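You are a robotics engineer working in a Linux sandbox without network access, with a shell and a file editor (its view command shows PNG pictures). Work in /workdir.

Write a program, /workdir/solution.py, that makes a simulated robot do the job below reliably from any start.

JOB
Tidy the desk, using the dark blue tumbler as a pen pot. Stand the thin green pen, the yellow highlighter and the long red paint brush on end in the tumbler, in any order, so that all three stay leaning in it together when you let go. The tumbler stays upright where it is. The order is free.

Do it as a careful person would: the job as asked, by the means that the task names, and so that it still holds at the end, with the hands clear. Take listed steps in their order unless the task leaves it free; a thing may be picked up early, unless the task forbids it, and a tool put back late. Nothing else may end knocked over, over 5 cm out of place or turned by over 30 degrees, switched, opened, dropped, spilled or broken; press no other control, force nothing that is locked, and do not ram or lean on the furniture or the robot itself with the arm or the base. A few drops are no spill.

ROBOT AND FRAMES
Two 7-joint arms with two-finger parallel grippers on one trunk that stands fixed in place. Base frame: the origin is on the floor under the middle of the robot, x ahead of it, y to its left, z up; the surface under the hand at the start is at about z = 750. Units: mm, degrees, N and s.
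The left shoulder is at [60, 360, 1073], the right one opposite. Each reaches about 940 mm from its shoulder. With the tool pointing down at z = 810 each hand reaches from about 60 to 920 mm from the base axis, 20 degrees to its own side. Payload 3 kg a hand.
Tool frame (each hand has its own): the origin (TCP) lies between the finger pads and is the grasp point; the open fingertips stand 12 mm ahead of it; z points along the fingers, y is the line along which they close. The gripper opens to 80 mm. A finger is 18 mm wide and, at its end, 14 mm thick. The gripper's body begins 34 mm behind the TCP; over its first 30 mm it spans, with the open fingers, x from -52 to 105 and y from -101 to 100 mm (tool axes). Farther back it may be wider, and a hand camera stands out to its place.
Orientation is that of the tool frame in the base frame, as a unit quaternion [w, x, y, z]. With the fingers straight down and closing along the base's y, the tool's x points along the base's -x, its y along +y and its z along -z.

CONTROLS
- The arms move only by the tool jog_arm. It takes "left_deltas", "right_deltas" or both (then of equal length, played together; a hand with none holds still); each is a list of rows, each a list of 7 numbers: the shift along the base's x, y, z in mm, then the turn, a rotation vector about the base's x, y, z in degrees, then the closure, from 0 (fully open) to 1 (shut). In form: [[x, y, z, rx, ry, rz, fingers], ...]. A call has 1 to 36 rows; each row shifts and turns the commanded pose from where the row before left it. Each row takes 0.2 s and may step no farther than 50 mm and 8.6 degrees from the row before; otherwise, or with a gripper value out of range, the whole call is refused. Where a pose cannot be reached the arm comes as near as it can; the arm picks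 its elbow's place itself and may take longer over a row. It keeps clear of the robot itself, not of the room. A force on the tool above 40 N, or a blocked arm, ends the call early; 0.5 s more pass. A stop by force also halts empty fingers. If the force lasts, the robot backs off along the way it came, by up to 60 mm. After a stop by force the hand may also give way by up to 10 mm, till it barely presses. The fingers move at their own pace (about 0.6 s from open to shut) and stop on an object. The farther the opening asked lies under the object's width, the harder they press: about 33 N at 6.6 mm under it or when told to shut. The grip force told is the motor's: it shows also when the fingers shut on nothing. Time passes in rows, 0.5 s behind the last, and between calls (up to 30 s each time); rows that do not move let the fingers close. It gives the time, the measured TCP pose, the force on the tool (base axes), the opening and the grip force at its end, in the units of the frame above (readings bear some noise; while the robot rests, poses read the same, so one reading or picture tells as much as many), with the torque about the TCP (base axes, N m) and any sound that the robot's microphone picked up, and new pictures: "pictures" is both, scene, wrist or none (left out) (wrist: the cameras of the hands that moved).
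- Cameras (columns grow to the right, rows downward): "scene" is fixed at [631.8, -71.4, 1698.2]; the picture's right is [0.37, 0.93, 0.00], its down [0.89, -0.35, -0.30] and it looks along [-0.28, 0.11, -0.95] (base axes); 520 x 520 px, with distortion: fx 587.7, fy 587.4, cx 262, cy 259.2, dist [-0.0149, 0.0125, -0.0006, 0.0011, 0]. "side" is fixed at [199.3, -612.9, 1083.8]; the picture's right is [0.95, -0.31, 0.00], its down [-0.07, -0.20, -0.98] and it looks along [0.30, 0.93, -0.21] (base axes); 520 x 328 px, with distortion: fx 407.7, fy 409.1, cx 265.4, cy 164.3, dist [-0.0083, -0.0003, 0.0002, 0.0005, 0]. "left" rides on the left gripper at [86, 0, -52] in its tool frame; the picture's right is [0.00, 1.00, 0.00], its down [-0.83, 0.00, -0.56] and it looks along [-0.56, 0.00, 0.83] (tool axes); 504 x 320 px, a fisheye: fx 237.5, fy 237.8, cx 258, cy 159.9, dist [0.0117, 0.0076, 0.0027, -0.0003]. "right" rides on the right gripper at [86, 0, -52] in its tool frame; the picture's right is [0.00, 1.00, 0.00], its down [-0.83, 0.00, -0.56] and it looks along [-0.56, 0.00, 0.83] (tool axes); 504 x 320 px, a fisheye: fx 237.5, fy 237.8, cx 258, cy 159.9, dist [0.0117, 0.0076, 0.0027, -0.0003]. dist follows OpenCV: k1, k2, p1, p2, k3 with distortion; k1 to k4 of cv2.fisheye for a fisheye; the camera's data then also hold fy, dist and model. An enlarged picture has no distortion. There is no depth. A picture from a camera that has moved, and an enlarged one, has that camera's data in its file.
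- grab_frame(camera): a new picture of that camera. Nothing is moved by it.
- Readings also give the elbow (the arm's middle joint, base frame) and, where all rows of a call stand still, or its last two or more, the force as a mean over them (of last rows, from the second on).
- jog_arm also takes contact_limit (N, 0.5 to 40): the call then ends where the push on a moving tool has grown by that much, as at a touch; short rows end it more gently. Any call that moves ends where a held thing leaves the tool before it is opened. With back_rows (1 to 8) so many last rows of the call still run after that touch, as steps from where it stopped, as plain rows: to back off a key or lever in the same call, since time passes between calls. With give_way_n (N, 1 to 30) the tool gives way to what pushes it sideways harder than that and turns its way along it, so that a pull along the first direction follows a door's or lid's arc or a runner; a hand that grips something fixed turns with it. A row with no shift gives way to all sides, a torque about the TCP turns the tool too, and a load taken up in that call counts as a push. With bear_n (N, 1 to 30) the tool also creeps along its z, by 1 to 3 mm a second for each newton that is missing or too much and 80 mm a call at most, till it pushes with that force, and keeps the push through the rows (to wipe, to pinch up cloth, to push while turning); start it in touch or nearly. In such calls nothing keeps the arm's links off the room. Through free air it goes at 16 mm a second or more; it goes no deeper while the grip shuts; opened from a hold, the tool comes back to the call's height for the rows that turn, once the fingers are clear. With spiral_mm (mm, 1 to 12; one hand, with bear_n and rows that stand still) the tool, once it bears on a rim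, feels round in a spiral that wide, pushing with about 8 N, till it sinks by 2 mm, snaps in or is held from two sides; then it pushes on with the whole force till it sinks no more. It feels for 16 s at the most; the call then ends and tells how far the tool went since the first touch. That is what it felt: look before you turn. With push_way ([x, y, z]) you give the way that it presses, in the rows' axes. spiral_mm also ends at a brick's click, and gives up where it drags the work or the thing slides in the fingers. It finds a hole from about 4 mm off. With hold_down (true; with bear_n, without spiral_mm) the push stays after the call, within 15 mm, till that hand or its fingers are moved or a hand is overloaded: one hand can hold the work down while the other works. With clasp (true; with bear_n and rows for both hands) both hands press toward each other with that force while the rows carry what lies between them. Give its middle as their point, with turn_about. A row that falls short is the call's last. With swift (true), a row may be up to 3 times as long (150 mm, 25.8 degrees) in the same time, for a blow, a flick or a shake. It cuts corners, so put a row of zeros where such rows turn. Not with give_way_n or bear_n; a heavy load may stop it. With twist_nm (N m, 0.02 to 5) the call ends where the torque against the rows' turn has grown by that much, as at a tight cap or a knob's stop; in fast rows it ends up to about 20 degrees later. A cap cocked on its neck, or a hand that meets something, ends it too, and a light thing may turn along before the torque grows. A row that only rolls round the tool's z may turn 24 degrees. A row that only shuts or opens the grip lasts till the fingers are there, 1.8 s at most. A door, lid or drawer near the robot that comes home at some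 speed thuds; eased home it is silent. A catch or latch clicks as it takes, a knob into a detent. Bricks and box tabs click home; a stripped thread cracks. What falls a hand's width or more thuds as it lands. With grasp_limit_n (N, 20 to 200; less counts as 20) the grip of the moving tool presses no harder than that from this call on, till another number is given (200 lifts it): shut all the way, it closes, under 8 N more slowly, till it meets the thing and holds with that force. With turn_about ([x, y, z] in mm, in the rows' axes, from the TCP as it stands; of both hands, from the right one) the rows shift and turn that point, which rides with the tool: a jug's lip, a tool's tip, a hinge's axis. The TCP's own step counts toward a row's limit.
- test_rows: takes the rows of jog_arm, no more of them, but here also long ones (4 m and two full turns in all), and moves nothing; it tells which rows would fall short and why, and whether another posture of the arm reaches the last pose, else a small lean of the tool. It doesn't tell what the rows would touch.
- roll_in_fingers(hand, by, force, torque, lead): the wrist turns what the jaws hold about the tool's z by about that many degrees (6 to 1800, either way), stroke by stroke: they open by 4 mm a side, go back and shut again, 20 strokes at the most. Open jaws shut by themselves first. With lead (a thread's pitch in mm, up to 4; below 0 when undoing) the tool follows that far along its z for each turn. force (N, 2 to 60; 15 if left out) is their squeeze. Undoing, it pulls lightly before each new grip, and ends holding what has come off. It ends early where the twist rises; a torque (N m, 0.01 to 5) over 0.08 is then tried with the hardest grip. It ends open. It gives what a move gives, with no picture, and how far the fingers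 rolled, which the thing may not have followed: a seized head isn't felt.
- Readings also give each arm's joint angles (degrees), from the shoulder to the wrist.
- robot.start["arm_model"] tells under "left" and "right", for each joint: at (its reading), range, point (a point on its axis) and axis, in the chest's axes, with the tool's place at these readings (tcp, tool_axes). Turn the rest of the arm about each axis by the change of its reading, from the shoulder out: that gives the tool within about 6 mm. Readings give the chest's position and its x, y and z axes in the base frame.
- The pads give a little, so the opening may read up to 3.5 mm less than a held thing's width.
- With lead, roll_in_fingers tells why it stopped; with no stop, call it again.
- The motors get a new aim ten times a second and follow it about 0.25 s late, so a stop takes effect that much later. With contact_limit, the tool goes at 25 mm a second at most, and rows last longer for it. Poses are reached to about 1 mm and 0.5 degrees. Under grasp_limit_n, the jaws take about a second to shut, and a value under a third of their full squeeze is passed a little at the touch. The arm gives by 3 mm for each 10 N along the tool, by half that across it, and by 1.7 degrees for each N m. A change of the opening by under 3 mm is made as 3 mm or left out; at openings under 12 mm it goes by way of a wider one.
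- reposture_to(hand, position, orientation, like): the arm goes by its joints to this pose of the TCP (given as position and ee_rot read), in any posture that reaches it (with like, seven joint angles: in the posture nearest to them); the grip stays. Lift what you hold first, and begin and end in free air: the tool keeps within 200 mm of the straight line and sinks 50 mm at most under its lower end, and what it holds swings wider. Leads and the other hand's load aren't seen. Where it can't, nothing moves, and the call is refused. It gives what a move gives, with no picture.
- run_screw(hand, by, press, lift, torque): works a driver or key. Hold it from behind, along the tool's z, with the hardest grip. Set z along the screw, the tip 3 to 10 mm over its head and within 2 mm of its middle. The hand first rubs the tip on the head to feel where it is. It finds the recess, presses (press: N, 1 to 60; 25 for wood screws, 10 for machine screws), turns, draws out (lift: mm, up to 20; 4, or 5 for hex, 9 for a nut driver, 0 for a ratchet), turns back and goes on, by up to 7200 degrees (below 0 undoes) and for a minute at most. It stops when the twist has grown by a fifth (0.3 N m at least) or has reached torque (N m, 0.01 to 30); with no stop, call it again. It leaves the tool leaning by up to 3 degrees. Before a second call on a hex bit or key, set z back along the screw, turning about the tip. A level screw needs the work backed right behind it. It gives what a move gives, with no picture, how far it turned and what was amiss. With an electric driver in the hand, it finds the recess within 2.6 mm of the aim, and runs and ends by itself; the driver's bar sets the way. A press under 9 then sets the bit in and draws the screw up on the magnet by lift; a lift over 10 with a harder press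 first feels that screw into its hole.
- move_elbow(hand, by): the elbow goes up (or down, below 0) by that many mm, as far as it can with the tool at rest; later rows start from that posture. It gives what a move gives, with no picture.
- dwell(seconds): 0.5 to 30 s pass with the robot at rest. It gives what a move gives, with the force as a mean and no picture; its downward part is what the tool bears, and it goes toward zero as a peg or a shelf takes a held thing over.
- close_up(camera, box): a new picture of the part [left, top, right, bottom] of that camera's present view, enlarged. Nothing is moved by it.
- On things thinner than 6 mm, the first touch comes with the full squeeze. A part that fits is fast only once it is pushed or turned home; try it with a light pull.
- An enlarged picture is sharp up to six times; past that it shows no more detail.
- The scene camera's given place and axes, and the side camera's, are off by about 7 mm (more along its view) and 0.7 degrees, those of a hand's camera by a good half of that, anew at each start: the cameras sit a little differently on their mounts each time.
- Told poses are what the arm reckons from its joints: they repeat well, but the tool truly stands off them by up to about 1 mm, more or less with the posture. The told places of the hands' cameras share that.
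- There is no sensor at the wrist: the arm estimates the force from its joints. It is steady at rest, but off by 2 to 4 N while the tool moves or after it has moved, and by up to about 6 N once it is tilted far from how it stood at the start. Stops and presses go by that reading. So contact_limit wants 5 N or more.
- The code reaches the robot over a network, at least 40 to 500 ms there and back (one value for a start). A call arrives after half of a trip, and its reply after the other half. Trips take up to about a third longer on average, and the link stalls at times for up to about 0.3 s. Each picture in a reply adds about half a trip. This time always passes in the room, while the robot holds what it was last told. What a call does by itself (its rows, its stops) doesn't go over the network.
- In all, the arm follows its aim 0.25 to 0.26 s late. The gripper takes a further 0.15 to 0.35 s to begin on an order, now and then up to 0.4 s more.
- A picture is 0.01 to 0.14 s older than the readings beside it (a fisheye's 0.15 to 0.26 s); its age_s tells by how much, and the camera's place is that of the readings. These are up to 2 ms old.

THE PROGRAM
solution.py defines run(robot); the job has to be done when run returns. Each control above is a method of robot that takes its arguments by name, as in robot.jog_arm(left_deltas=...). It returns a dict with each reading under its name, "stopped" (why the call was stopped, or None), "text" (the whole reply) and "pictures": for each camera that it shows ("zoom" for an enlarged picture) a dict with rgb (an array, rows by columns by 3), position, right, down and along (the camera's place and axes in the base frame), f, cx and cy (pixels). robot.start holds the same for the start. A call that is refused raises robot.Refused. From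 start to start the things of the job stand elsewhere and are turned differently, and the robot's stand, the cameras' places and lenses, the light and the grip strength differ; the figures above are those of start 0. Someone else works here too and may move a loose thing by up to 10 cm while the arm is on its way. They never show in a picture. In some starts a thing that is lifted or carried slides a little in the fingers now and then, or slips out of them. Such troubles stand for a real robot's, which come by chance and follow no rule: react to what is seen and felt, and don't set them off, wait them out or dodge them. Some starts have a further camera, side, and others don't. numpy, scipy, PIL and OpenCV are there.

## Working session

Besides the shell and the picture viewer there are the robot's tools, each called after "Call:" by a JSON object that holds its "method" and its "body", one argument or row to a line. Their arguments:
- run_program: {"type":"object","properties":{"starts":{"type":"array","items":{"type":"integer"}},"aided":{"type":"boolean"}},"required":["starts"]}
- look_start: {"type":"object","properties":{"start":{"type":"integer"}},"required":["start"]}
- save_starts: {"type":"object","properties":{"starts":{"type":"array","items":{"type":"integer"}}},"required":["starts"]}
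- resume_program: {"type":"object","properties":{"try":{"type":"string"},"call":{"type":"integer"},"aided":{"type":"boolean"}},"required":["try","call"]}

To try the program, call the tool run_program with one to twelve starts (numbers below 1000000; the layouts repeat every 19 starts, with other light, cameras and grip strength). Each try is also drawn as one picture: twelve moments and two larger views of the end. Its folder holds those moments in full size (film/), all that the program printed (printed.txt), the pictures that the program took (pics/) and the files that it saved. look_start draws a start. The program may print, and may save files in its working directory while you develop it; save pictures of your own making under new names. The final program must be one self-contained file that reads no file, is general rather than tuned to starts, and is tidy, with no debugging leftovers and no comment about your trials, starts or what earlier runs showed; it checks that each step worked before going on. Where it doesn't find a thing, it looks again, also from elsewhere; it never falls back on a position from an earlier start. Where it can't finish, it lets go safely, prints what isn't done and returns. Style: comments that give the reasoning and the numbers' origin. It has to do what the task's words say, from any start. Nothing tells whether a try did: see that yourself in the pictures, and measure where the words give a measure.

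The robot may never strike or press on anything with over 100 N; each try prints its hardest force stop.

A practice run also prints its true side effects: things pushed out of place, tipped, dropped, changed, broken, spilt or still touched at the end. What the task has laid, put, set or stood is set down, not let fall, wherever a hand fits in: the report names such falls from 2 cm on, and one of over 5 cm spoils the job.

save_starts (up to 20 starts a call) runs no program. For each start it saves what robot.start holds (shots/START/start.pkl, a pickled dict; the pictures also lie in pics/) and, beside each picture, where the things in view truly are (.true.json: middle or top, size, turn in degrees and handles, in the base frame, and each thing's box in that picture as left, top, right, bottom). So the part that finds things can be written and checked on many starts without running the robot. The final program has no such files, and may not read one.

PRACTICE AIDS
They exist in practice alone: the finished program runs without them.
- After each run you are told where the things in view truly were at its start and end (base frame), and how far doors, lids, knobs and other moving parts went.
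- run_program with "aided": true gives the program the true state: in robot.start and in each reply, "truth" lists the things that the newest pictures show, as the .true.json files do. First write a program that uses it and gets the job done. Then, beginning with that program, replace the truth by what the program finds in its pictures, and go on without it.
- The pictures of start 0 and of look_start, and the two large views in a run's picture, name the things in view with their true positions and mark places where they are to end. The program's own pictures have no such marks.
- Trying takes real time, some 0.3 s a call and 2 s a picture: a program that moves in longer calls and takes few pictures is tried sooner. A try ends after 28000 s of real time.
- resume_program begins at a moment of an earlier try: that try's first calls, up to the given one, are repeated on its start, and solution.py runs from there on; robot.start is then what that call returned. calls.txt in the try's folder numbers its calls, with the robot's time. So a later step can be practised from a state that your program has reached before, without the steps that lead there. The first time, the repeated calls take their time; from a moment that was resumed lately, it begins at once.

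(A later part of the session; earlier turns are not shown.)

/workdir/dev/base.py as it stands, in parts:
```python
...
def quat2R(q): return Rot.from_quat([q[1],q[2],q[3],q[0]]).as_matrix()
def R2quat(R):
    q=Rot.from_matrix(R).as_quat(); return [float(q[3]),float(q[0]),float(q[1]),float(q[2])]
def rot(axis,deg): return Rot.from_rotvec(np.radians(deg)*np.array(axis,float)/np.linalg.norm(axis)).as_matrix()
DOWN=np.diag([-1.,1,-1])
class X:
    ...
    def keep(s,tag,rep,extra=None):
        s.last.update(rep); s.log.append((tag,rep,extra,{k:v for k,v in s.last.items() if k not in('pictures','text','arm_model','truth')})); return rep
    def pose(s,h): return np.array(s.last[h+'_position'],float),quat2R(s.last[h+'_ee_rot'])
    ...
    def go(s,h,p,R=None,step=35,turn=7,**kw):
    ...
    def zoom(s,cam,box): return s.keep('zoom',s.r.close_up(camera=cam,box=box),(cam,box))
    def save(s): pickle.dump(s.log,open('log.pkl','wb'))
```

View /workdir/runs/002_start0/film.png

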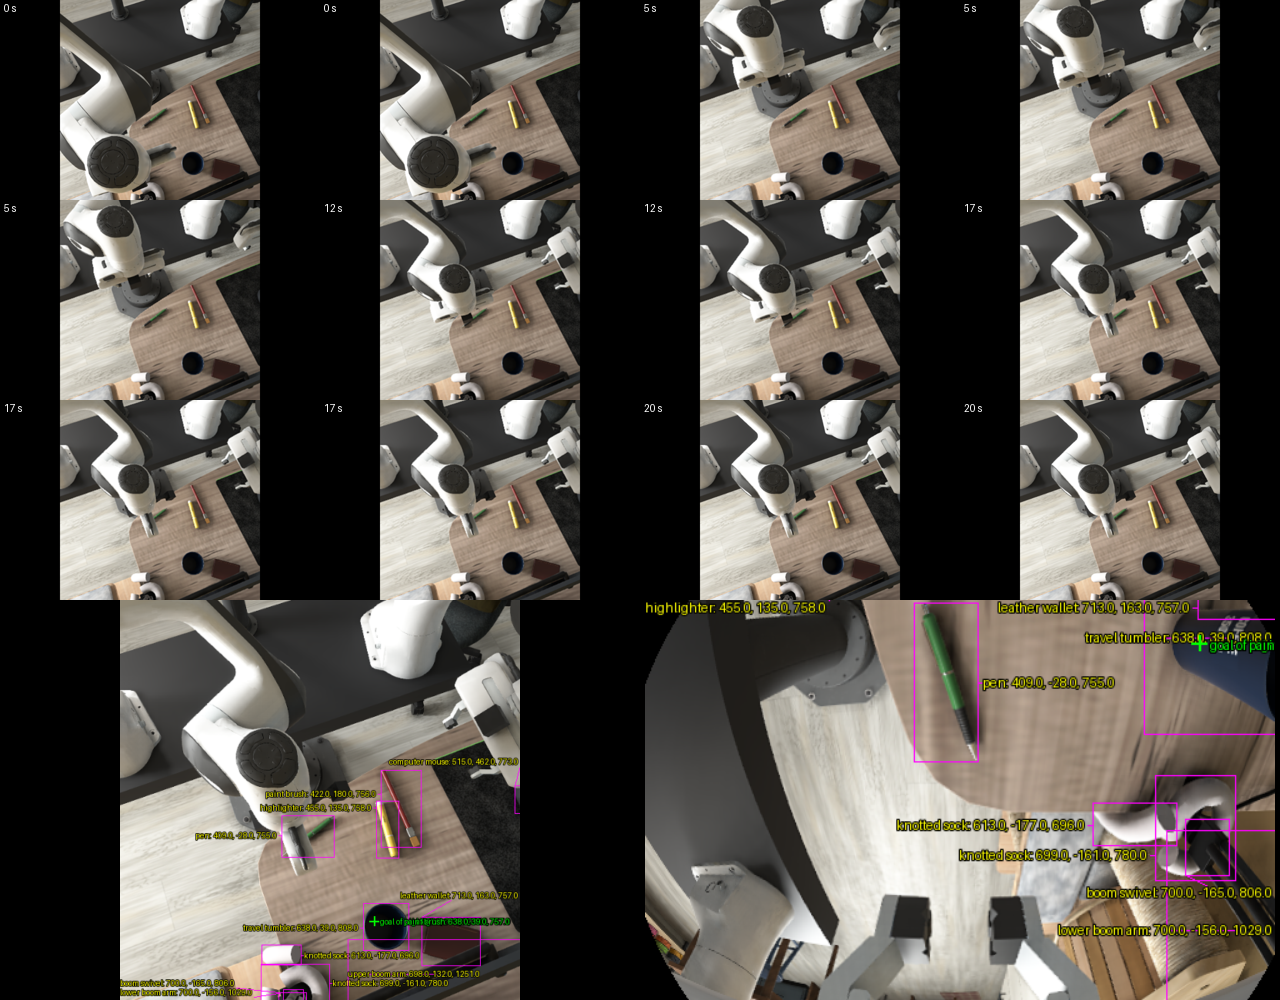

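```bash
cd /workdir; cat > dev/mont.py <<'E'
import sys, cv2, numpy as np, os
def mont(ims,cols,out,labels=None):
    H=max(i.shape[0] for i in ims);W=max(i.shape[1] for i in ims)
    ims=[np.pad(i,((0,H-i.shape[0]),(0,W-i.shape[1]),(0,0))) for i in ims]
    if labels:
        for i,l in zip(ims,labels): cv2.putText(i,str(l),(5,18),0,0.55,(0,0,0),3); cv2.putText(i,str(l),(5,18),0,0.55,(0,255,255),1)
    while len(ims)%cols: ims.append(np.zeros_like(ims[0]))
    cv2.imwrite(out,np.vstack([np.hstack(ims[i:i+cols]) for i in range(0,len(ims),cols)]))
if __name__=='__main__':
    fs=sys.argv[2:]
    mont([cv2.imread(f) for f in fs],int(sys.argv[1]),'/workdir/m.png',[os.path.basename(f) for f in fs])
E
cd runs/002_start0/pics; python3 /workdir/dev/mont.py 3 005_right.png 006_zoom.png 007_zoom.png 015_left.png 016_zoom.png 017_side.png 019_left.png 021_zoom.png 023_zoom.png
```

```text
(no output)
```

View /workdir/m.png

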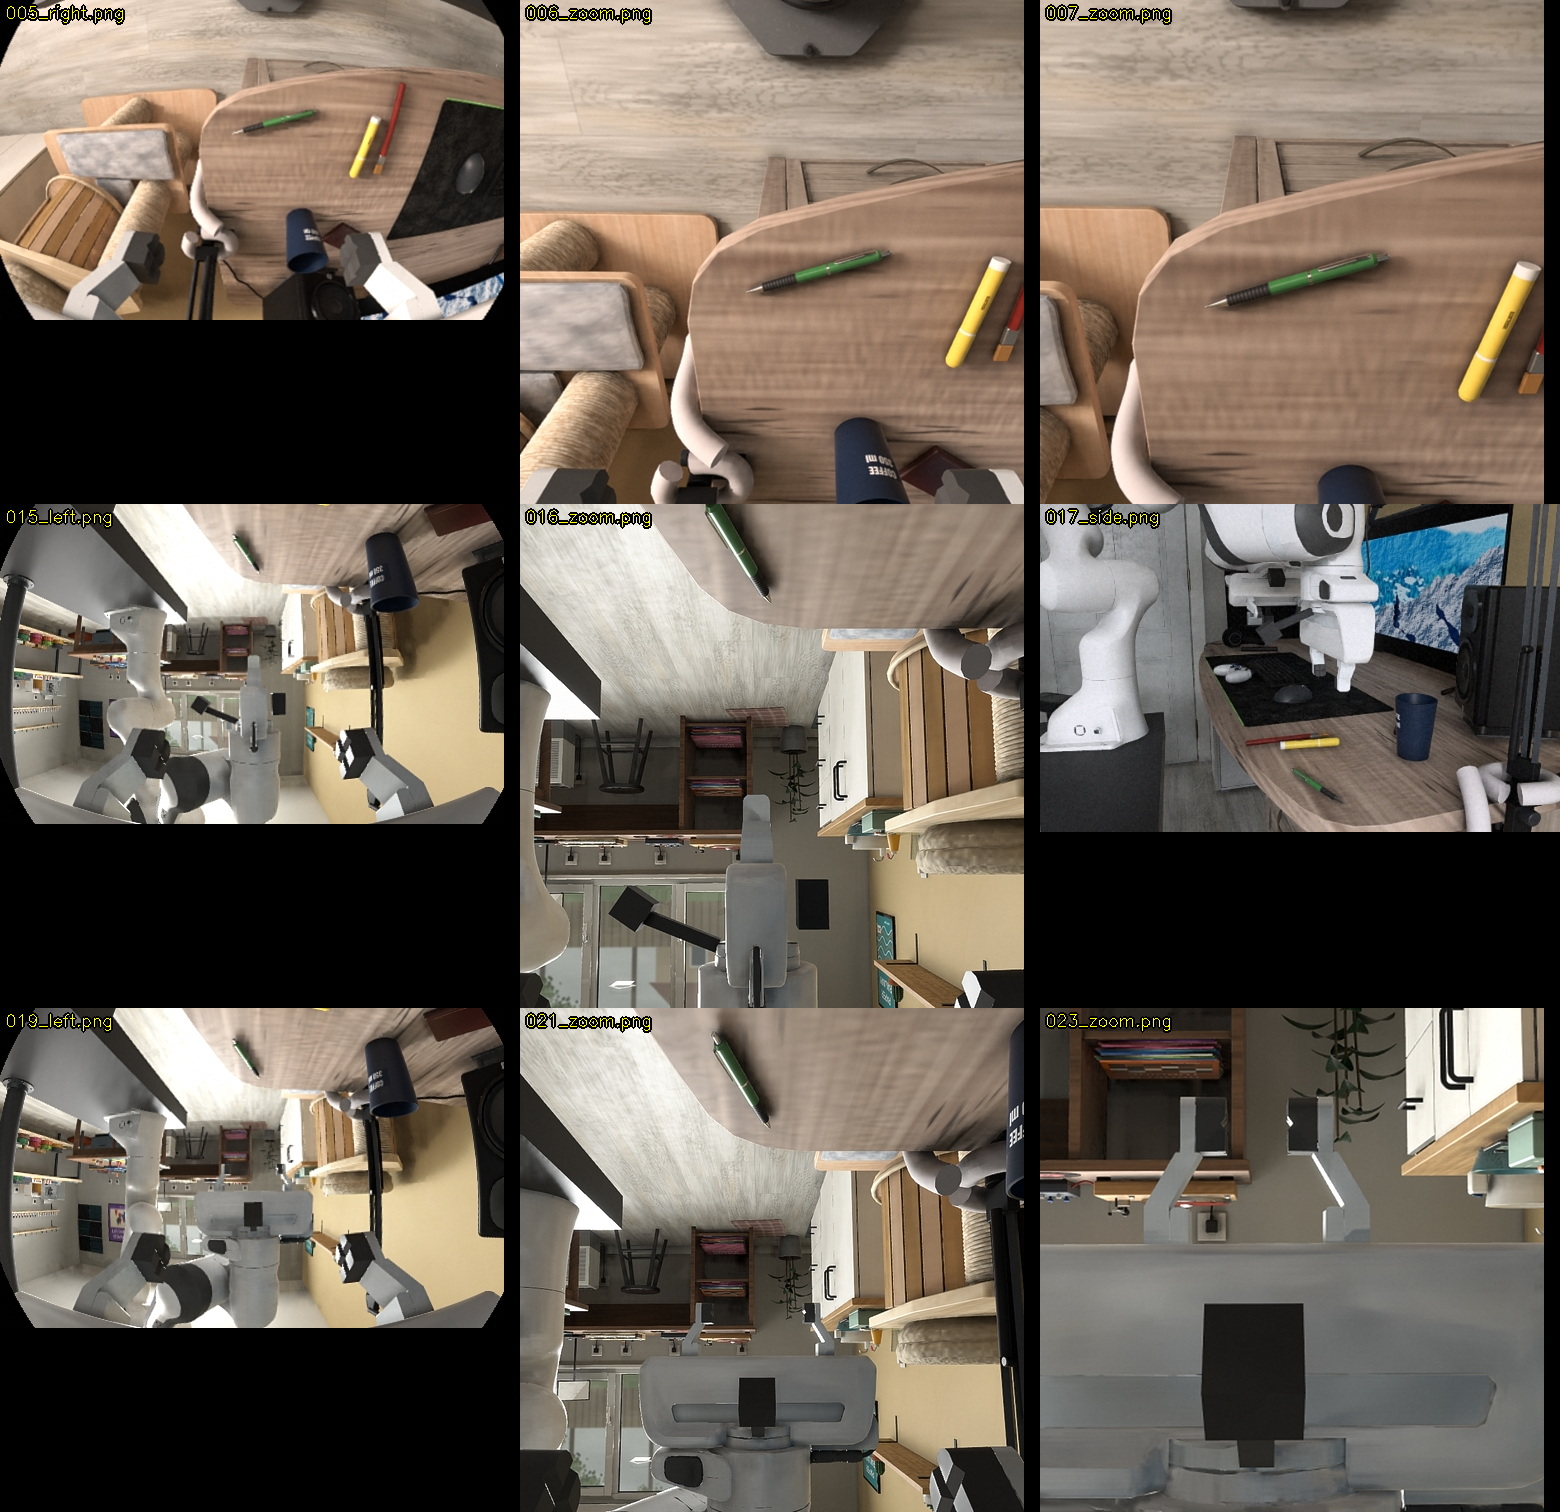

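```bash
cd /workdir; cat > dev/cam.py <<'E'
import numpy as np, cv2
class Cam:
    def __init__(s,p):
        s.p=p; s.o=np.array(p['position'],float); s.R=np.array([p['right'],p['down'],p['along']],float).T
        s.K=np.array([[p['f'],0,p['cx']],[0,p.get('fy',p['f']),p['cy']],[0,0,1]]); s.D=np.array(p.get('dist',[0,0,0,0]),float); s.fish=p.get('model')=='fisheye'; s.rgb=p.get('rgb')
    def px(s,P):
        c=(np.asarray(P,float).reshape(-1,3)-s.o)@s.R
        if s.fish:
            r=np.hypot(c[:,0],c[:,1])+1e-9; t=np.arctan2(r,c[:,2]); t2=t*t
            k=t*(1+t2*(s.D[0]+t2*(s.D[1]+t2*(s.D[2]+t2*s.D[3]))))/r
            uv=c[:,:2]*k[:,None]*[s.K[0,0],s.K[1,1]]+s.K[:2,2]
        else: uv=cv2.projectPoints(c,np.zeros(3),np.zeros(3),s.K,s.D)[0][:,0]
        return uv.reshape(np.shape(P)[:-1]+(2,))
    def ray(s,uv):
        uv=np.asarray(uv,float).reshape(-1,1,2)
        n=(cv2.fisheye.undistortPoints(uv,s.K,s.D) if s.fish else cv2.undistortPoints(uv,s.K,s.D))[:,0]
        d=np.c_[n,np.ones(len(n))]@s.R.T
        return d/np.linalg.norm(d,axis=1,keepdims=True)
    def plane(s,p0,ex,ey,w,h,res):
        u,v=np.meshgrid(np.arange(int(w/res))*res,np.arange(int(h/res))*res)
        P=np.array(p0,float)+u[...,None]*np.array(ex)+v[...,None]*np.array(ey)
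        m=s.px(P).astype(np.float32)
        return cv2.remap(s.rgb,m[...,0],m[...,1],cv2.INTER_CUBIC)
E
cat > dev/a1.py <<'E'
import sys; sys.path.insert(0,'/workdir/dev')
from base import *; from cam import *; from mont import mont
log=pickle.load(open('/workdir/runs/002_start0/log.pkl','rb'))
Z=[l for l in log if l[0]=='zoom']
ims=[]
for l,ax in ((Z[2],0),(Z[3],1),(Z[4],1)):
    c=Cam(l[1]['pictures']['zoom']); st=l[3]; p=np.array(st['right_position']); R=quat2R(st['right_ee_rot'])
    im=c.plane(p-130*R[:,ax]+30*R[:,2],R[:,ax],-R[:,2],260,200,0.33)[:,:,::-1].copy()
    for k in range(-120,130,20): cv2.line(im,(int((k+130)/.33),0),(int((k+130)/.33),700),(0,255,0) if k else (0,0,255),1)
    for k in range(-160,30,20): cv2.line(im,(0,int((30-k)/.33)),(800,int((30-k)/.33)),(0,255,0) if k else (0,0,255),1)
    ims.append(im)
mont(ims,2,'/workdir/m.png')
E
python3 dev/a1.py
```

```text
(no output)
```

View /workdir/m.png

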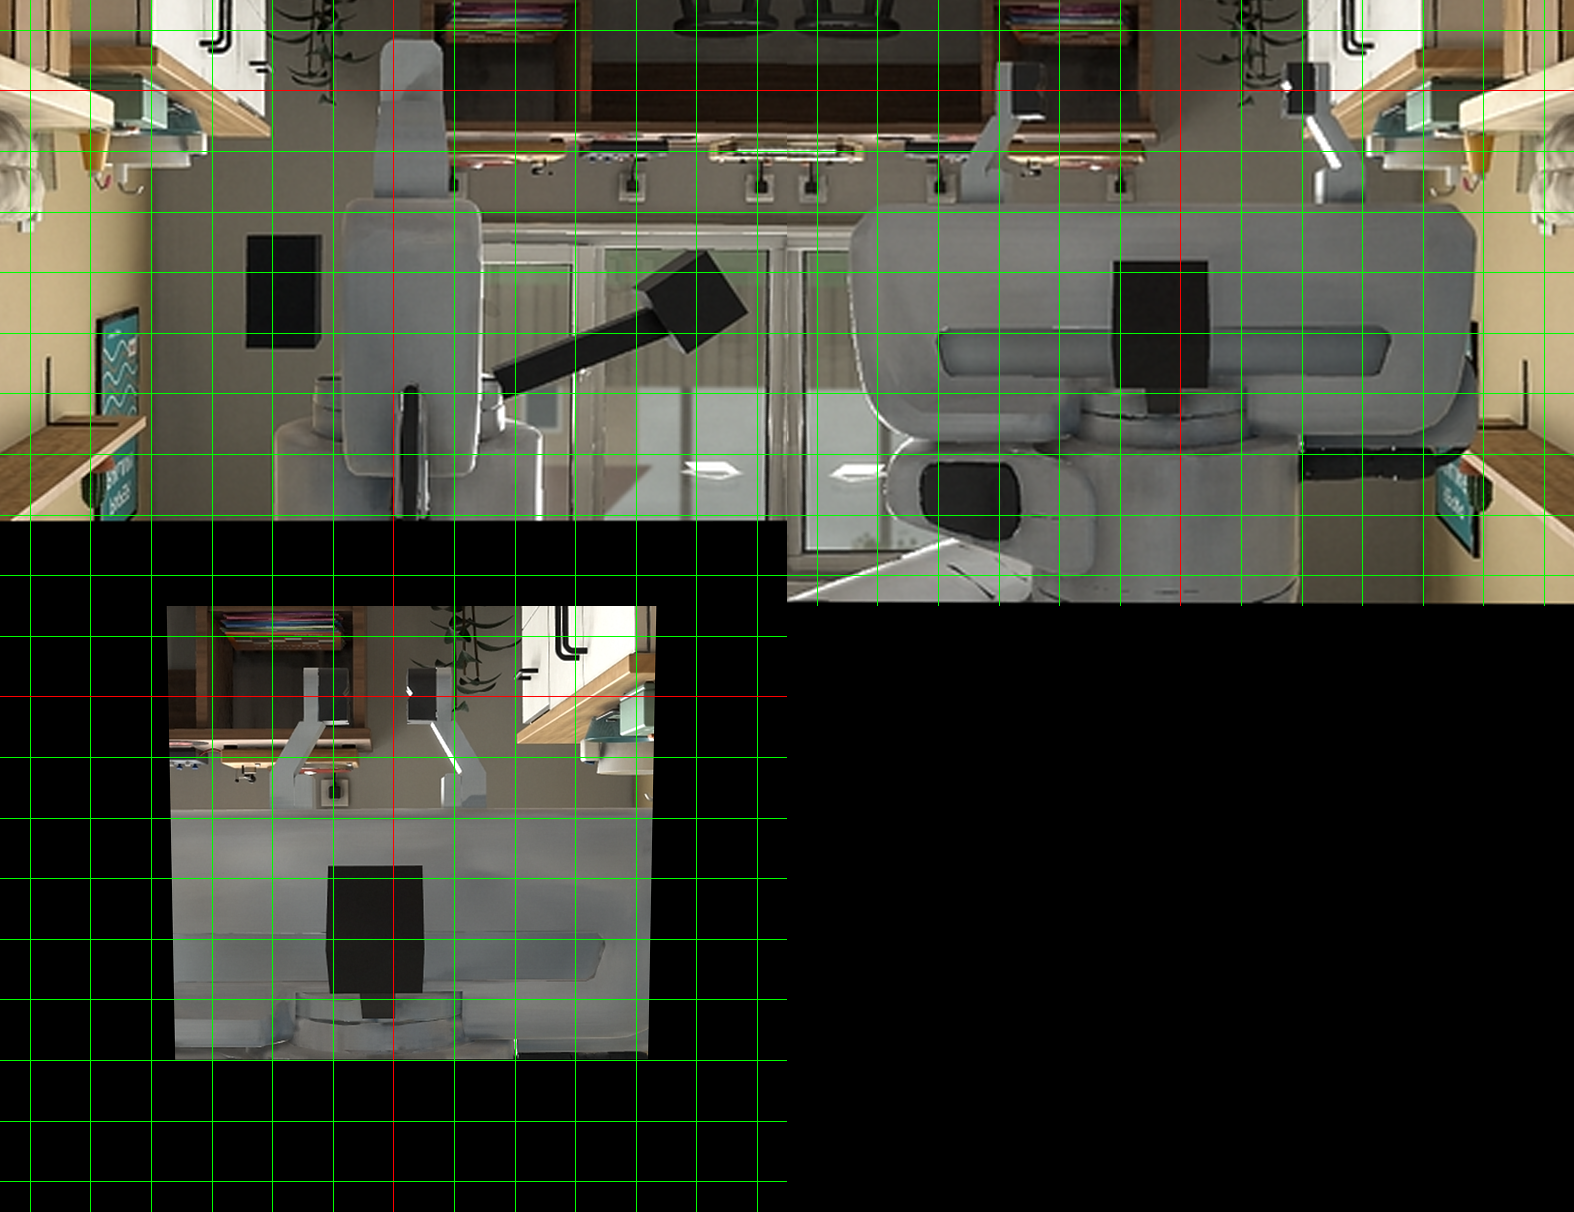

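```bash
cd /workdir; cat > dev/kin.py <<'E'
class Kin:
    def __init__(s,start,h):
        m=start['arm_model'][h]; C=np.array(start['chest axes'],float).T; c=np.array(start['chest position'],float)
        s.at=np.radians(m['at']); s.lim=np.radians(m['range'])
        s.pt=np.array(m['point'])@C.T+c; s.ax=np.array(m['axis'])@C.T; s.ax/=np.linalg.norm(s.ax,axis=1,keepdims=True)
        s.tcp=C@m['tcp']+c; s.R0=C@np.array(m['tool_axes']).T
        s.K=np.array([np.cross(np.eye(3),a) for a in s.ax]); s.K2=s.K@s.K
    def links(s,q):
        d=np.atleast_2d(q)-s.at; R=np.eye(3); t=np.zeros((len(d),3)); Rs=[]; ts=[]
        for j in range(7):
            Rj=np.eye(3)+np.sin(d[:,j,None,None])*s.K[j]+(1-np.cos(d[:,j,None,None]))*s.K2[j]
            t=t+(R@(s.pt[j]-Rj@s.pt[j])[...,None])[...,0]; R=R@Rj; Rs.append(R); ts.append(t)
        return np.stack(Rs,1),np.stack(ts,1)
    def fk(s,q):
        R,t=s.links(q); return R[:,6]@s.tcp+t[:,6],R[:,6]@s.R0
    def ik(s,p,Rt,q,it=60,pull=0.1):
        p=np.atleast_2d(p); Rt=Rt.reshape(-1,3,3); q=np.array(np.broadcast_to(q,(len(p),7)))
        mid=s.lim.mean(1); half=(s.lim[:,1]-s.lim[:,0])/2
        for i in range(it):
            R,t=s.links(q); P=R[:,6]@s.tcp+t[:,6]
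            e=np.c_[(p-P)/300,Rot.from_matrix(Rt@(R[:,6]@s.R0).transpose(0,2,1)).as_rotvec()]
            ax=np.einsum('njab,jb->nja',R,s.ax); pt=np.einsum('njab,jb->nja',R,s.pt)+t
            J=np.concatenate([np.cross(ax,P[:,None]-pt)/300,ax],2).transpose(0,2,1)
            u=(q-mid)/half; g=-(pull if i<it-8 else 0)*(u+4*u**7)
            e2=e*np.minimum(1,0.4/(np.linalg.norm(e,axis=1,keepdims=True)+1e-9))
            dq=g+(J.transpose(0,2,1)@np.linalg.solve(J@J.transpose(0,2,1)+1e-3*np.eye(6),(e2-(J@g[...,None])[...,0])[...,None]))[...,0]
            q=np.clip(q+dq,s.lim[:,0]+.03,s.lim[:,1]-.03)
        return q,np.linalg.norm(e,axis=1)<0.003
def repost(x,k,h,p,R,q0=None):
    q,ok=k.ik(p,R,np.radians(x.last[h+'_joint angles'] if q0 is None else q0))
    t0=x.last['time_s']
    try: rep=x.keep('repost',x.r.reposture_to(hand=h,position=list(map(float,p)),orientation=R2quat(R),like=list(map(float,np.degrees(q[0])))))
    except x.r.Refused as e: print('REFUSED',e,ok,np.degrees(q).round()); return None
    p1,R1=x.pose(h); pf,Rf=k.fk(np.radians(rep[h+'_joint angles']))
    print(h,'repost',ok,'dt',round(rep['time_s']-t0,1),'want',np.degrees(q[0]).round(),'got',rep[h+'_joint angles'],'err',(p1-p).round(1),round(np.degrees(Rot.from_matrix(R@R1.T).magnitude()),2),'fk',(pf[0]-p1).round(1),rep['stopped'],rep[h+'_force'])
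    return rep
CAMP=np.array([86,0,-52.])
def viewpose(cam,target,roll=0):
    "tool pose whose camera stands at cam and looks at target, the hand's body above/behind"
    a=np.array(target,float)-cam; a/=np.linalg.norm(a)
    hd=rot([0,0,1],roll)@[1,0,0]
    r=np.cross(hd,a); r/=np.linalg.norm(r); d=np.cross(a,r)
    Rc=np.array([r,d,a]).T; M=np.array([[0,1,0],[-.8265,0,-.563],[-.563,0,.8265]]).T
    R=Rc@M.T; R=Rot.from_matrix(R).as_matrix()
    return np.array(cam)-R@CAMP,R
E
cat > dev/e2.py <<'E'
def run(robot):
    x=X(robot); K={h:Kin(robot.start,h) for h in('left','right')}
    T={t['name']:t for t in robot.start['truth']}
    p,R=x.pose('right'); x.go('right',[400,p[1],p[2]],DOWN)
    p,R=x.pose('left'); x.go('left',[400,400,p[2]],DOWN)
    h='right'
    for n in('pen','highlighter','paint brush'):
        c=np.array(T[n]['centre']); 
        p,R=viewpose(c+[0,0,170],c,0); rep=repost(x,K[h],h,p,R)
        if n=='pen' and rep: print(rep['text'])
        x.zoom(h,[128,30,388,290])
    c=np.array(T['travel tumbler']['centre'])
    p,R=viewpose(c+[0,0,200],c,20); repost(x,K[h],h,p,R); x.zoom(h,[168,70,348,250])
    p,R=viewpose(c+[-200,0,60],c,0); repost(x,K[h],h,p,R); x.zoom(h,[168,70,348,250])
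    repost(x,K[h],h,np.array([400,-100,1000]),DOWN)
    repost(x,K[h],h,np.array([400,-100,1000]),rot([0,0,1],170)@DOWN,[30,-20,10,140,0,50,-130])
    repost(x,K[h],h,np.array([400,-100,1000]),rot([0,0,1],-120)@DOWN,[30,-20,10,140,0,50,-190])
    repost(x,K[h],h,np.array([400,-100,1000]),rot([0,0,1],-70)@DOWN,[30,-20,10,140,0,50,100])
    repost(x,K[h],h,np.array([400,-100,950]),rot([0,0,1],180)@DOWN,[30,-20,10,140,0,50,-130])
    Rl=rot([0,0,1],-90)@rot([0,1,0],-50)@DOWN
    repost(x,K['left'],'left',np.array([420,250,1020]),Rl)
    repost(x,K[h],h,np.array([420,-60,950]),rot([0,0,1],90)@DOWN)
    x.zoom('left',[150,40,370,260])
    x.save()
E
cat dev/base.py dev/kin.py dev/e2.py > solution.py
```

```text
(no output)
```

Call:
{"method": "run_program", "body": {
  "starts": [10],
  "aided": true
}}

```text
start 10: the program ran to its end; ended at 44 s after 20 calls; force stops 1, the hardest at 51 N; side effects: tumbler was pushed out of place; picture: runs/003_start10/film.png
truly, at the start (base frame, mm): pen middle [426.0, 40.0, 755.0], turned 15.0 degrees; travel tumbler middle [559.0, 23.0, 808.0], turned -73.0 degrees; highlighter middle [421.0, -67.0, 758.0], turned -152.0 degrees; paint brush middle [473.0, 170.0, 756.0], turned 8.0 degrees; lower boom arm middle [700.0, -206.0, 1029.0], turned to -0.0 degrees (shut -25.0, open 20.0); microphone middle [700.0, 497.0, 1174.0], turned to -0.0 degrees (shut -35.0, open 35.0); upper boom arm middle [698.0, 82.0, 1251.0], turned to -0.0 degrees (shut -20.0, open 45.0); boom swivel middle [700.0, -215.0, 806.0], turned to -0.0 degrees (shut -20.0, open 75.0); knotted sock middle [699.0, -211.0, 780.0]; computer mouse middle [515.0, 412.0, 773.0], turned -82.0 degrees; knotted sock middle [613.0,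 -227.0, 696.0]
truly, at the end (base frame, mm): pen middle [426.0, 40.0, 755.0], turned 15.0 degrees; travel tumbler middle [612.0, 190.0, 808.0], turned -43.0 degrees; highlighter middle [421.0, -67.0, 758.0], turned -152.0 degrees; paint brush middle [473.0, 170.0, 756.0], turned 8.0 degrees; computer mouse middle [515.0, 412.0, 773.0], turned -82.0 degrees; lower boom arm middle [700.0, -206.0, 1029.0], turned to -0.0 degrees (shut -25.0, open 20.0); boom swivel middle [700.0, -215.0, 806.0], turned to -0.0 degrees (shut -20.0, open 75.0); knotted sock middle [613.0, -227.0, 696.0]; knotted sock middle [699.0, -211.0, 780.0]; leather wallet middle [713.0, 113.0, 757.0]; upper boom arm middle [698.0, 82.0, 1251.0], turned to -0.0 degrees (shut -20.0, open 45.0); microphone middle [700.0, 497.0, 1174.0], turned to -0.0 degrees (shut -35.0, open 35.0); black keyboard mute key middle [500.0, 572.0, 774.0], slid to -0.0 (shut 0.0, open 4.0); black keyboard number pad enter key middle [519.0, 572.0, 774.0], slid to -0.0 (shut 0.0, open 4.0); black keyboard calc key middle [538.0, 573.0, 774.0], slid to -0.0 (shut 0.0, open 4.0); black keyboard number pad dot key middle [500.0, 591.0, 774.0], slid to -0.0 (shut 0.0, open 4.0)
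truly, parts that move: lower boom arm turns from -25 (shut) to 20 (open) degrees: -0 at the start, -0 to -0 on the way, -0 at the end; microphone turns from -35 (shut) to 35 (open) degrees: -0 at the start, -0 to -0 on the way, -0 at the end; upper boom arm turns from -20 (shut) to 45 (open) degrees: -0 at the start, -0 to -0 on the way, -0 at the end; boom swivel turns from -20 (shut) to 75 (open) degrees: -0 at the start, -0 to -0 on the way, -0 at the end; black keyboard mute key slides from 0 (shut) to 4 (open) mm: -0 at the start, -0 to -0 on the way, -0 at the end; black keyboard number pad enter key slides from 0 (shut) to 4 (open) mm: -0 at the start, -0 to -0 on the way, -0 at the end; black keyboard number pad dot key slides from 0 (shut) to 4 (open) mm: -0 at the start, -0 to -0 on the way, -0 at the end; black keyboard calc key slides from 0 (shut) to 4 (open) mm: -0 at the start, -0 to -0 on the way, -0 at the end
.5, 5.0]
right_ft_torque: [0.08, -0.33, -0.15]
right_opening: 80.1
right_grip_force: 0.0
right_joint angles: [32.1, 38.1, 7.1, 98.8, 16.9, 71.4, 29.3]
right_elbow: [274.0, -212.9, 1271.0]
chest position: [-0.1, 0.0, 1073.1]
chest axes: [[1.0, 0.0001, 0.0001], [-0.0001, 1.0, 0.0], [-0.0001, 0.0, 1.0]]
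right repost [ True] dt 1.5 want [ 26.  29.   5. 114.  16.  68.  21.] got [26.2, 28.7, 4.5, 114.3, 15.6, 67.7, 20.7] err [ 0.2 -0.1 -0.3] 0.33 fk [0.1 0.6 0.4] None [0.6, 0.3, -0.1]
right repost [ True] dt 2.9 want [39. 64.  7. 53. 17. 89. 40.] got [38.1, 63.6, 9.2, 53.2, 14.5, 88.9, 40.6] err [0.3 0.8 0.8] 0.35 fk [ 0.3 -1.1 -0.4] None [0.8, -1.4, 3.2]
right repost [ True] dt 1.7 want [ 32.  61.   3.  44.   6. 108.  15.] got [30.8, 60.3, 6.4, 45.2, 3.5, 107.6, 15.8] err [0.4 0.  0.5] 0.23 fk [-0.4  0.1  0.7] None [0.2, 0.2, -0.6]
right repost [False] dt 2.0 want [ 46.  15.  -1. 133. -86.  27. 117.] got [51.5, 50.3, -14.8, 70.3, 1.6, 78.8, 30.1] err [134.8  49.6  -5. ] 52.31 fk [-0.2  0.2  0.2] stopped (right hand): the force on the tool passed its limit at 51 N (the readings are from after the stop); the commanded pose is now the measured one [2.1, -0.5, 1.8]
right repost [ True] dt 3.2 want [ 17. -16.  20. 146.   7.  49.  32.] got [17.4, -15.9, 19.9, 146.2, 7.3, 49.1, 31.6] err [0.5 0.  0.4] 0.32 fk [0.1 0.1 0.7] None [0.1, -0.5, 1.5]
right repost [ True] dt 4.7 want [  32.  -15.    6.  147.    2.   49. -134.] got [32.9, -15.1, 4.6, 146.5, 1.7, 48.5, -134.1] err [0.1 0.4 0. ] 0.27 fk [-0.5  0.4  0.5] None [0.3, -0.8, 0.1]
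right repost [ True] dt 2.3 want [  85.  -22.  -47.  146.  -20.   51. -187.] got [83.2, -21.1, -45.5, 145.9, -19.4, 50.8, -188.1] err [ 0.1  0.2 -0.3] 0.26 fk [-0.2  0.3  0.3] None [0.9, 0.3, 0.3]
right repost [ True] dt 7.1 want [-28. -34.  64. 144.  36.  58.  80.] got [-26.6, -32.0, 62.6, 144.5, 34.1, 56.8, 81.6] err [0.3 0.4 0.4] 0.12 fk [-0.5 -0.5 -0. ] None [0.8, -0.4, 0.7]
right repost [ True] dt 6.1 want [  31.   -9.    7.  149.    2.   40. -144.] got [28.5, -9.5, 9.1, 149.4, 2.6, 40.0, -144.4] err [-0.2  0.3  0.1] 0.26 fk [-0.2 -0.2  0. ] None [0.3, -1.6, 1.1]
left repost [ True] dt 3.6 want [  19.  -25.  -21.  157.   51.   59. -122.] got [19.3, -24.9, -21.2, 157.1, 50.6, 58.6, -122.2] err [-0.2  0.1 -0.2] 0.19 fk [ 0.2 -0.2  0.2] None [-0.3, 0.5, 1.9]
right repost [ True] dt 3.1 want [ 21.  -3.  19. 142.   2.  41. -51.] got [23.5, -3.0, 16.4, 141.8, 1.2, 41.2, -51.0] err [-0.4 -0.3  0.2] 0.27 fk [0.3 0.4 0.3] None [1.3, 0.7, -0.4]
```

```bash
cd /workdir/runs/003_start10; head -12 printed.txt | cut -c1-300; ls pics film; cd pics; python3 /workdir/dev/mont.py 3 *zoom.png
```

```text
right t 1.6 at [ 399.3 -168.6 1120.1] err [-0.7  0.2 -0.3] 0.36 q [17.6, -30.7, 10.3, 141.1, 5.5, 69.0, 24.6] F [1.6, -0.3, -0.1] open 80.1
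left t 3.2 at [ 399.   400.1 1151. ] err [-1.   0.1 -0.4] 0.16 q [-1.8, -40.0, -3.9, 143.5, -2.5, 76.4, -4.2] F [0.3, -1.0, -0.1] open 80.1
right repost [ True] dt 2.9 want [32. 38.  7. 99. 17. 72. 29.] got [32.1, 38.1, 7.1, 98.8, 16.9, 71.4, 29.3] err [0.7 0.7 1.2] 0.45 fk [-0.2 -0.3 -0.3] None [-0.6, -0.5, 5.0]
time_s: 6.1
left_position: [399.3, 400.0, 1151.1]
left_ee_rot: [0.0, 0.0, 1.0, 0.0]
left_force: [-0.9, 0.0, 0.3]
left_ft_torque: [-0.09, -0.01, 0.06]
left_opening: 80.1
left_grip_force: 0.0
left_joint angles: [-1.8, -39.9, -3.9, 143.4, -2.5, 76.4, -4.2]
left_elbow: [-80.0, 361.0, 1367.9]
film:
00_0s.png
01_6s.png
02_6s.png
03_12s.png
04_17s.png
05_24s.png
06_24s.png
07_32s.png
08_38s.png
09_44s.png
10_44s.png
11_44s.png

pics:
000_left.json
000_left.png
000_right.json
000_right.png
000_scene.json
000_scene.png
000_side.json
000_side.png
005_zoom.json
005_zoom.png
007_zoom.json
007_zoom.png
009_zoom.json
009_zoom.png
012_zoom.json
012_zoom.png
014_zoom.json
014_zoom.png
027_zoom.json
027_zoom.png
```

View /workdir/m.png

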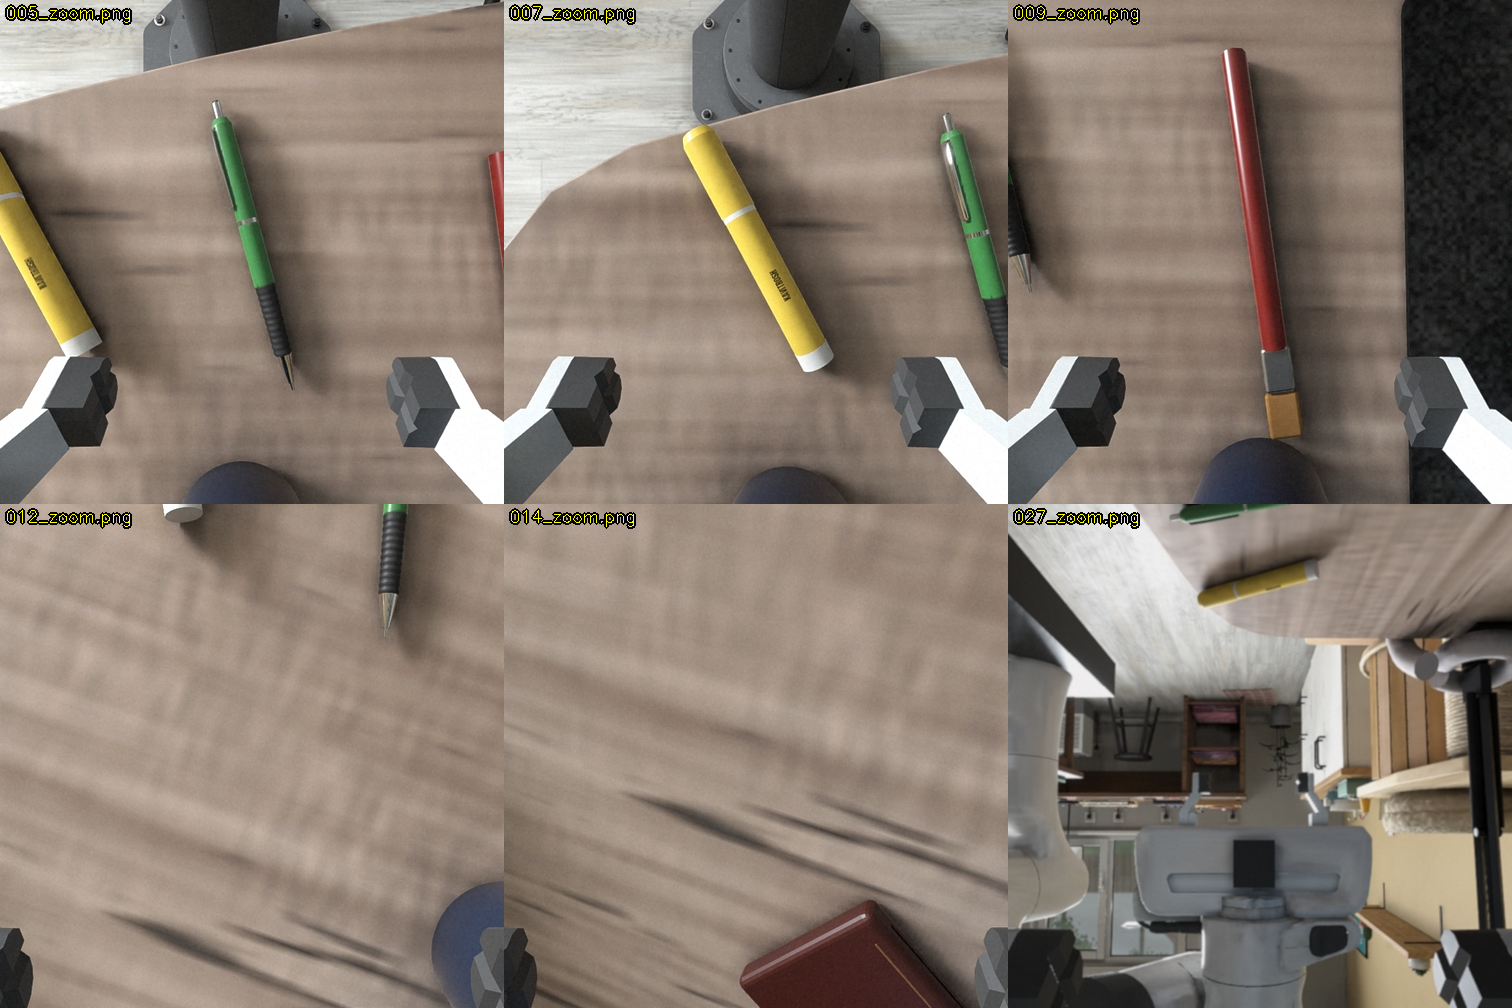

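View /workdir/runs/003_start10/film.png

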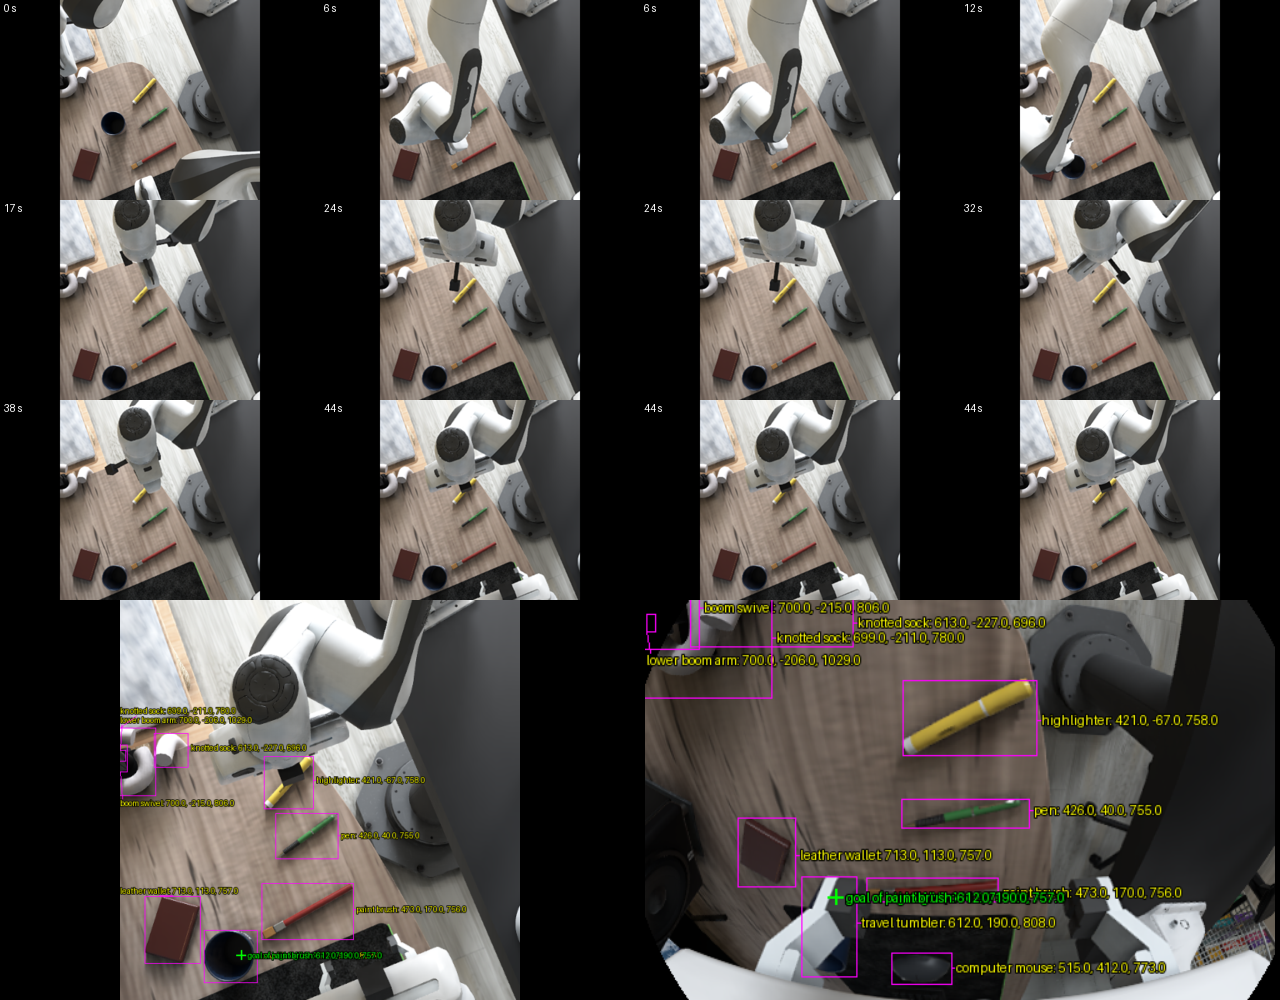

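```bash
cd /workdir; cat > dev/a2.py <<'E'
import sys; sys.path.insert(0,'/workdir/dev')
from base import *; from cam import *; from mont import mont
exec(open('/workdir/dev/kin.py').read())
log=pickle.load(open('/workdir/runs/003_start10/log.pkl','rb'))
st=log[0][1]; k=Kin(st,'right')
c=np.array([559,23,808.]); p,R=viewpose(c+[-200,0,60],c,0); print(p)
q0=np.array([30.8,60.3,6.4,45.2,3.5,107.6,15.8]); q1=np.array([51.5,50.3,-14.8,70.3,1.6,78.8,30.1])
print(k.fk(np.radians(q1))[0])
for f in np.arange(.2,.5,.025):
    P,RR=k.fk(np.radians(q0+(q1-q0)/f)); print(round(f,3),(q0+(q1-q0)/f).round(),(P[0]-p).round(),np.degrees(Rot.from_matrix(R@RR[0].T).magnitude()).round())
for h in('left','right'):
    k=Kin(st,h); R,t=k.links(np.zeros(7)); print(h,(np.einsum('jab,jb->ja',R[0],k.pt)+t[0]).round(),np.einsum('jab,jb->ja',R[0],k.ax).round(2),[a.round(2) for a in k.fk(np.zeros(7))])
E
python3 dev/a2.py
```

```text
[458.54994842  23.         881.77707405]
[[593.14189762  72.7765337  876.95010126]]
0.2 [ 134.   10. -100.  171.   -6.  -36.   87.] [ -37. -135.   71.] 54.0
0.225 [123.  16. -88. 157.  -5. -20.  79.] [ 31. -99.  92.] 41.0
0.25 [114.  20. -78. 146.  -4.  -8.  73.] [ 73. -70. 102.] 30.0
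0.275 [106.  24. -71. 136.  -3.   3.  68.] [100. -46. 103.] 22.0
0.3 [100.  27. -64. 129.  -3.  12.  63.] [117. -27.  98.] 17.0
0.325 [ 94.  30. -59. 122.  -2.  19.  60.] [129. -12.  89.] 14.0
0.35 [ 90.  32. -54. 117.  -2.  25.  57.] [136.  -0.  79.] 14.0
0.375 [ 86.  34. -50. 112.  -2.  31.  54.] [140.   9.  69.] 15.0
0.4 [ 83.  35. -47. 108.  -1.  36.  52.] [143.  17.  59.] 18.0
0.425 [ 80.  37. -43. 104.  -1.  40.  49.] [145.  23.  50.] 21.0
0.45 [ 77.  38. -41. 101.  -1.  44.  48.] [145.  28.  42.] 23.0
0.475 [ 74.  39. -38.  98.  -1.  47.  46.] [145.  32.  35.] 26.0
left [[  60.  360. 1073.]
 [  60.  360. 1073.]
 [  60.  360. 1389.]
 [ 143.  360. 1389.]
 [  60.  360. 1773.]
 [  60.  360. 1773.]
 [ -28.  360. 1880.]] [[ 0.  0. -1.]
 [ 0.  1.  0.]
 [-0.  0. -1.]
 [ 0.  1. -0.]
 [ 0.  0. -1.]
 [ 0.  1. -0.]
 [ 0. -0. -1.]] [array([[ -28.01,  359.87, 1980.03]]), array([[[ 1., -0., -0.],
        [ 0.,  1.,  0.],
        [ 0., -0.,  1.]]])]
right [[  60. -360. 1073.]
 [  60. -360. 1073.]
 [  60. -360. 1389.]
 [ 142. -360. 1389.]
 [  60. -360. 1773.]
 [  60. -360. 1773.]
 [ -28. -360. 1880.]] [[ 0.  0.  1.]
 [ 0.  1.  0.]
 [-0.  0.  1.]
 [ 0.  1.  0.]
 [-0. -0.  1.]
 [ 0.  1.  0.]
 [-0. -0.  1.]] [array([[ -28.2 , -360.13, 1980.02]]), array([[[ 1.,  0., -0.],
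        [-0.,  1., -0.],
        [ 0.,  0.,  1.]]])]
```

```bash
cd /workdir; cat > dev/a3.py <<'E'
import sys; sys.path.insert(0,'/workdir/dev')
from base import *; from cam import *; from mont import mont
exec(open('/workdir/dev/kin.py').read())
for f in sys.argv[1:]:
  log=pickle.load(open(f+'/log.pkl','rb'))
  st=log[0][1]
  for i,l in enumerate(log):
    if l[0]!='jog': continue
    h,rows=l[2]; k=Kin(st,h); q=np.radians(log[i-1][3][h+'_joint angles']); q00=q.copy()
    p,R=k.fk(q); p=p[0]; R=R[0]
    for r in rows:
        for _ in range(2):
            p=p+np.array(r[:3])/2; R=Rot.from_rotvec(np.radians(r[3:6])/2).as_matrix()@R
            q,ok=k.ik(p,R,q,it=6,pull=0)
    print(h,np.degrees(q00).round(),np.degrees(q[0]).round(),'real',np.round(l[3][h+'_joint angles']),ok)
E
python3 dev/a3.py runs/002_start0 runs/003_start10
```

```text
right [ 19.   4.   5. 109.  -0.  67.  24.] [ 24. -26.   9. 140.   4.  65.  30.] real [ 23. -26.  10. 140.   5.  65.  30.] [ True]
right [ 23. -26.  10. 140.   5.  65.  30.] [ 28. -24.  18. 146.   9.  57.  40.] real [ 28. -24.  18. 146.   9.  57.  40.] [ True]
left [ -0. -23.  -2. 126.  -1.  77.  -2.] [  2. -43.   2. 153.   1.  70.   3.] real [  2. -43.   2. 153.   1.  70.   3.] [ True]
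right [ 28. -24.  18. 146.   9.  57.  40.] [ 23.  -3.  17. 142.   1.  41.  39.] real [ 23.  -3.  17. 142.   2.  41.  39.] [ True]
left [  2. -43.   2. 153.   1.  70.   2.] [  55.  -43.  -58.  160.   22.   44. -101.] real [  55.  -42.  -57.  160.   22.   44. -102.] [ True]
right [ 23.  -3.  17. 142.   1.  41.  39.] [ 15.  -3.  25. 142.   2.  41. 117.] real [-33. -10.  73. 142.  16.  42. 118.] [False]
right [ 13.  -2.   7. 113.   0.  68.  20.] [ 18. -30.  10. 141.   5.  69.  24.] real [ 18. -31.  10. 141.   6.  69.  25.] [ True]
left [  3. -22.   4. 129.   2.  72.   6.] [ -2. -40.  -4. 143.  -3.  76.  -4.] real [ -2. -40.  -4. 144.  -2.  76.  -4.] [ True]
```

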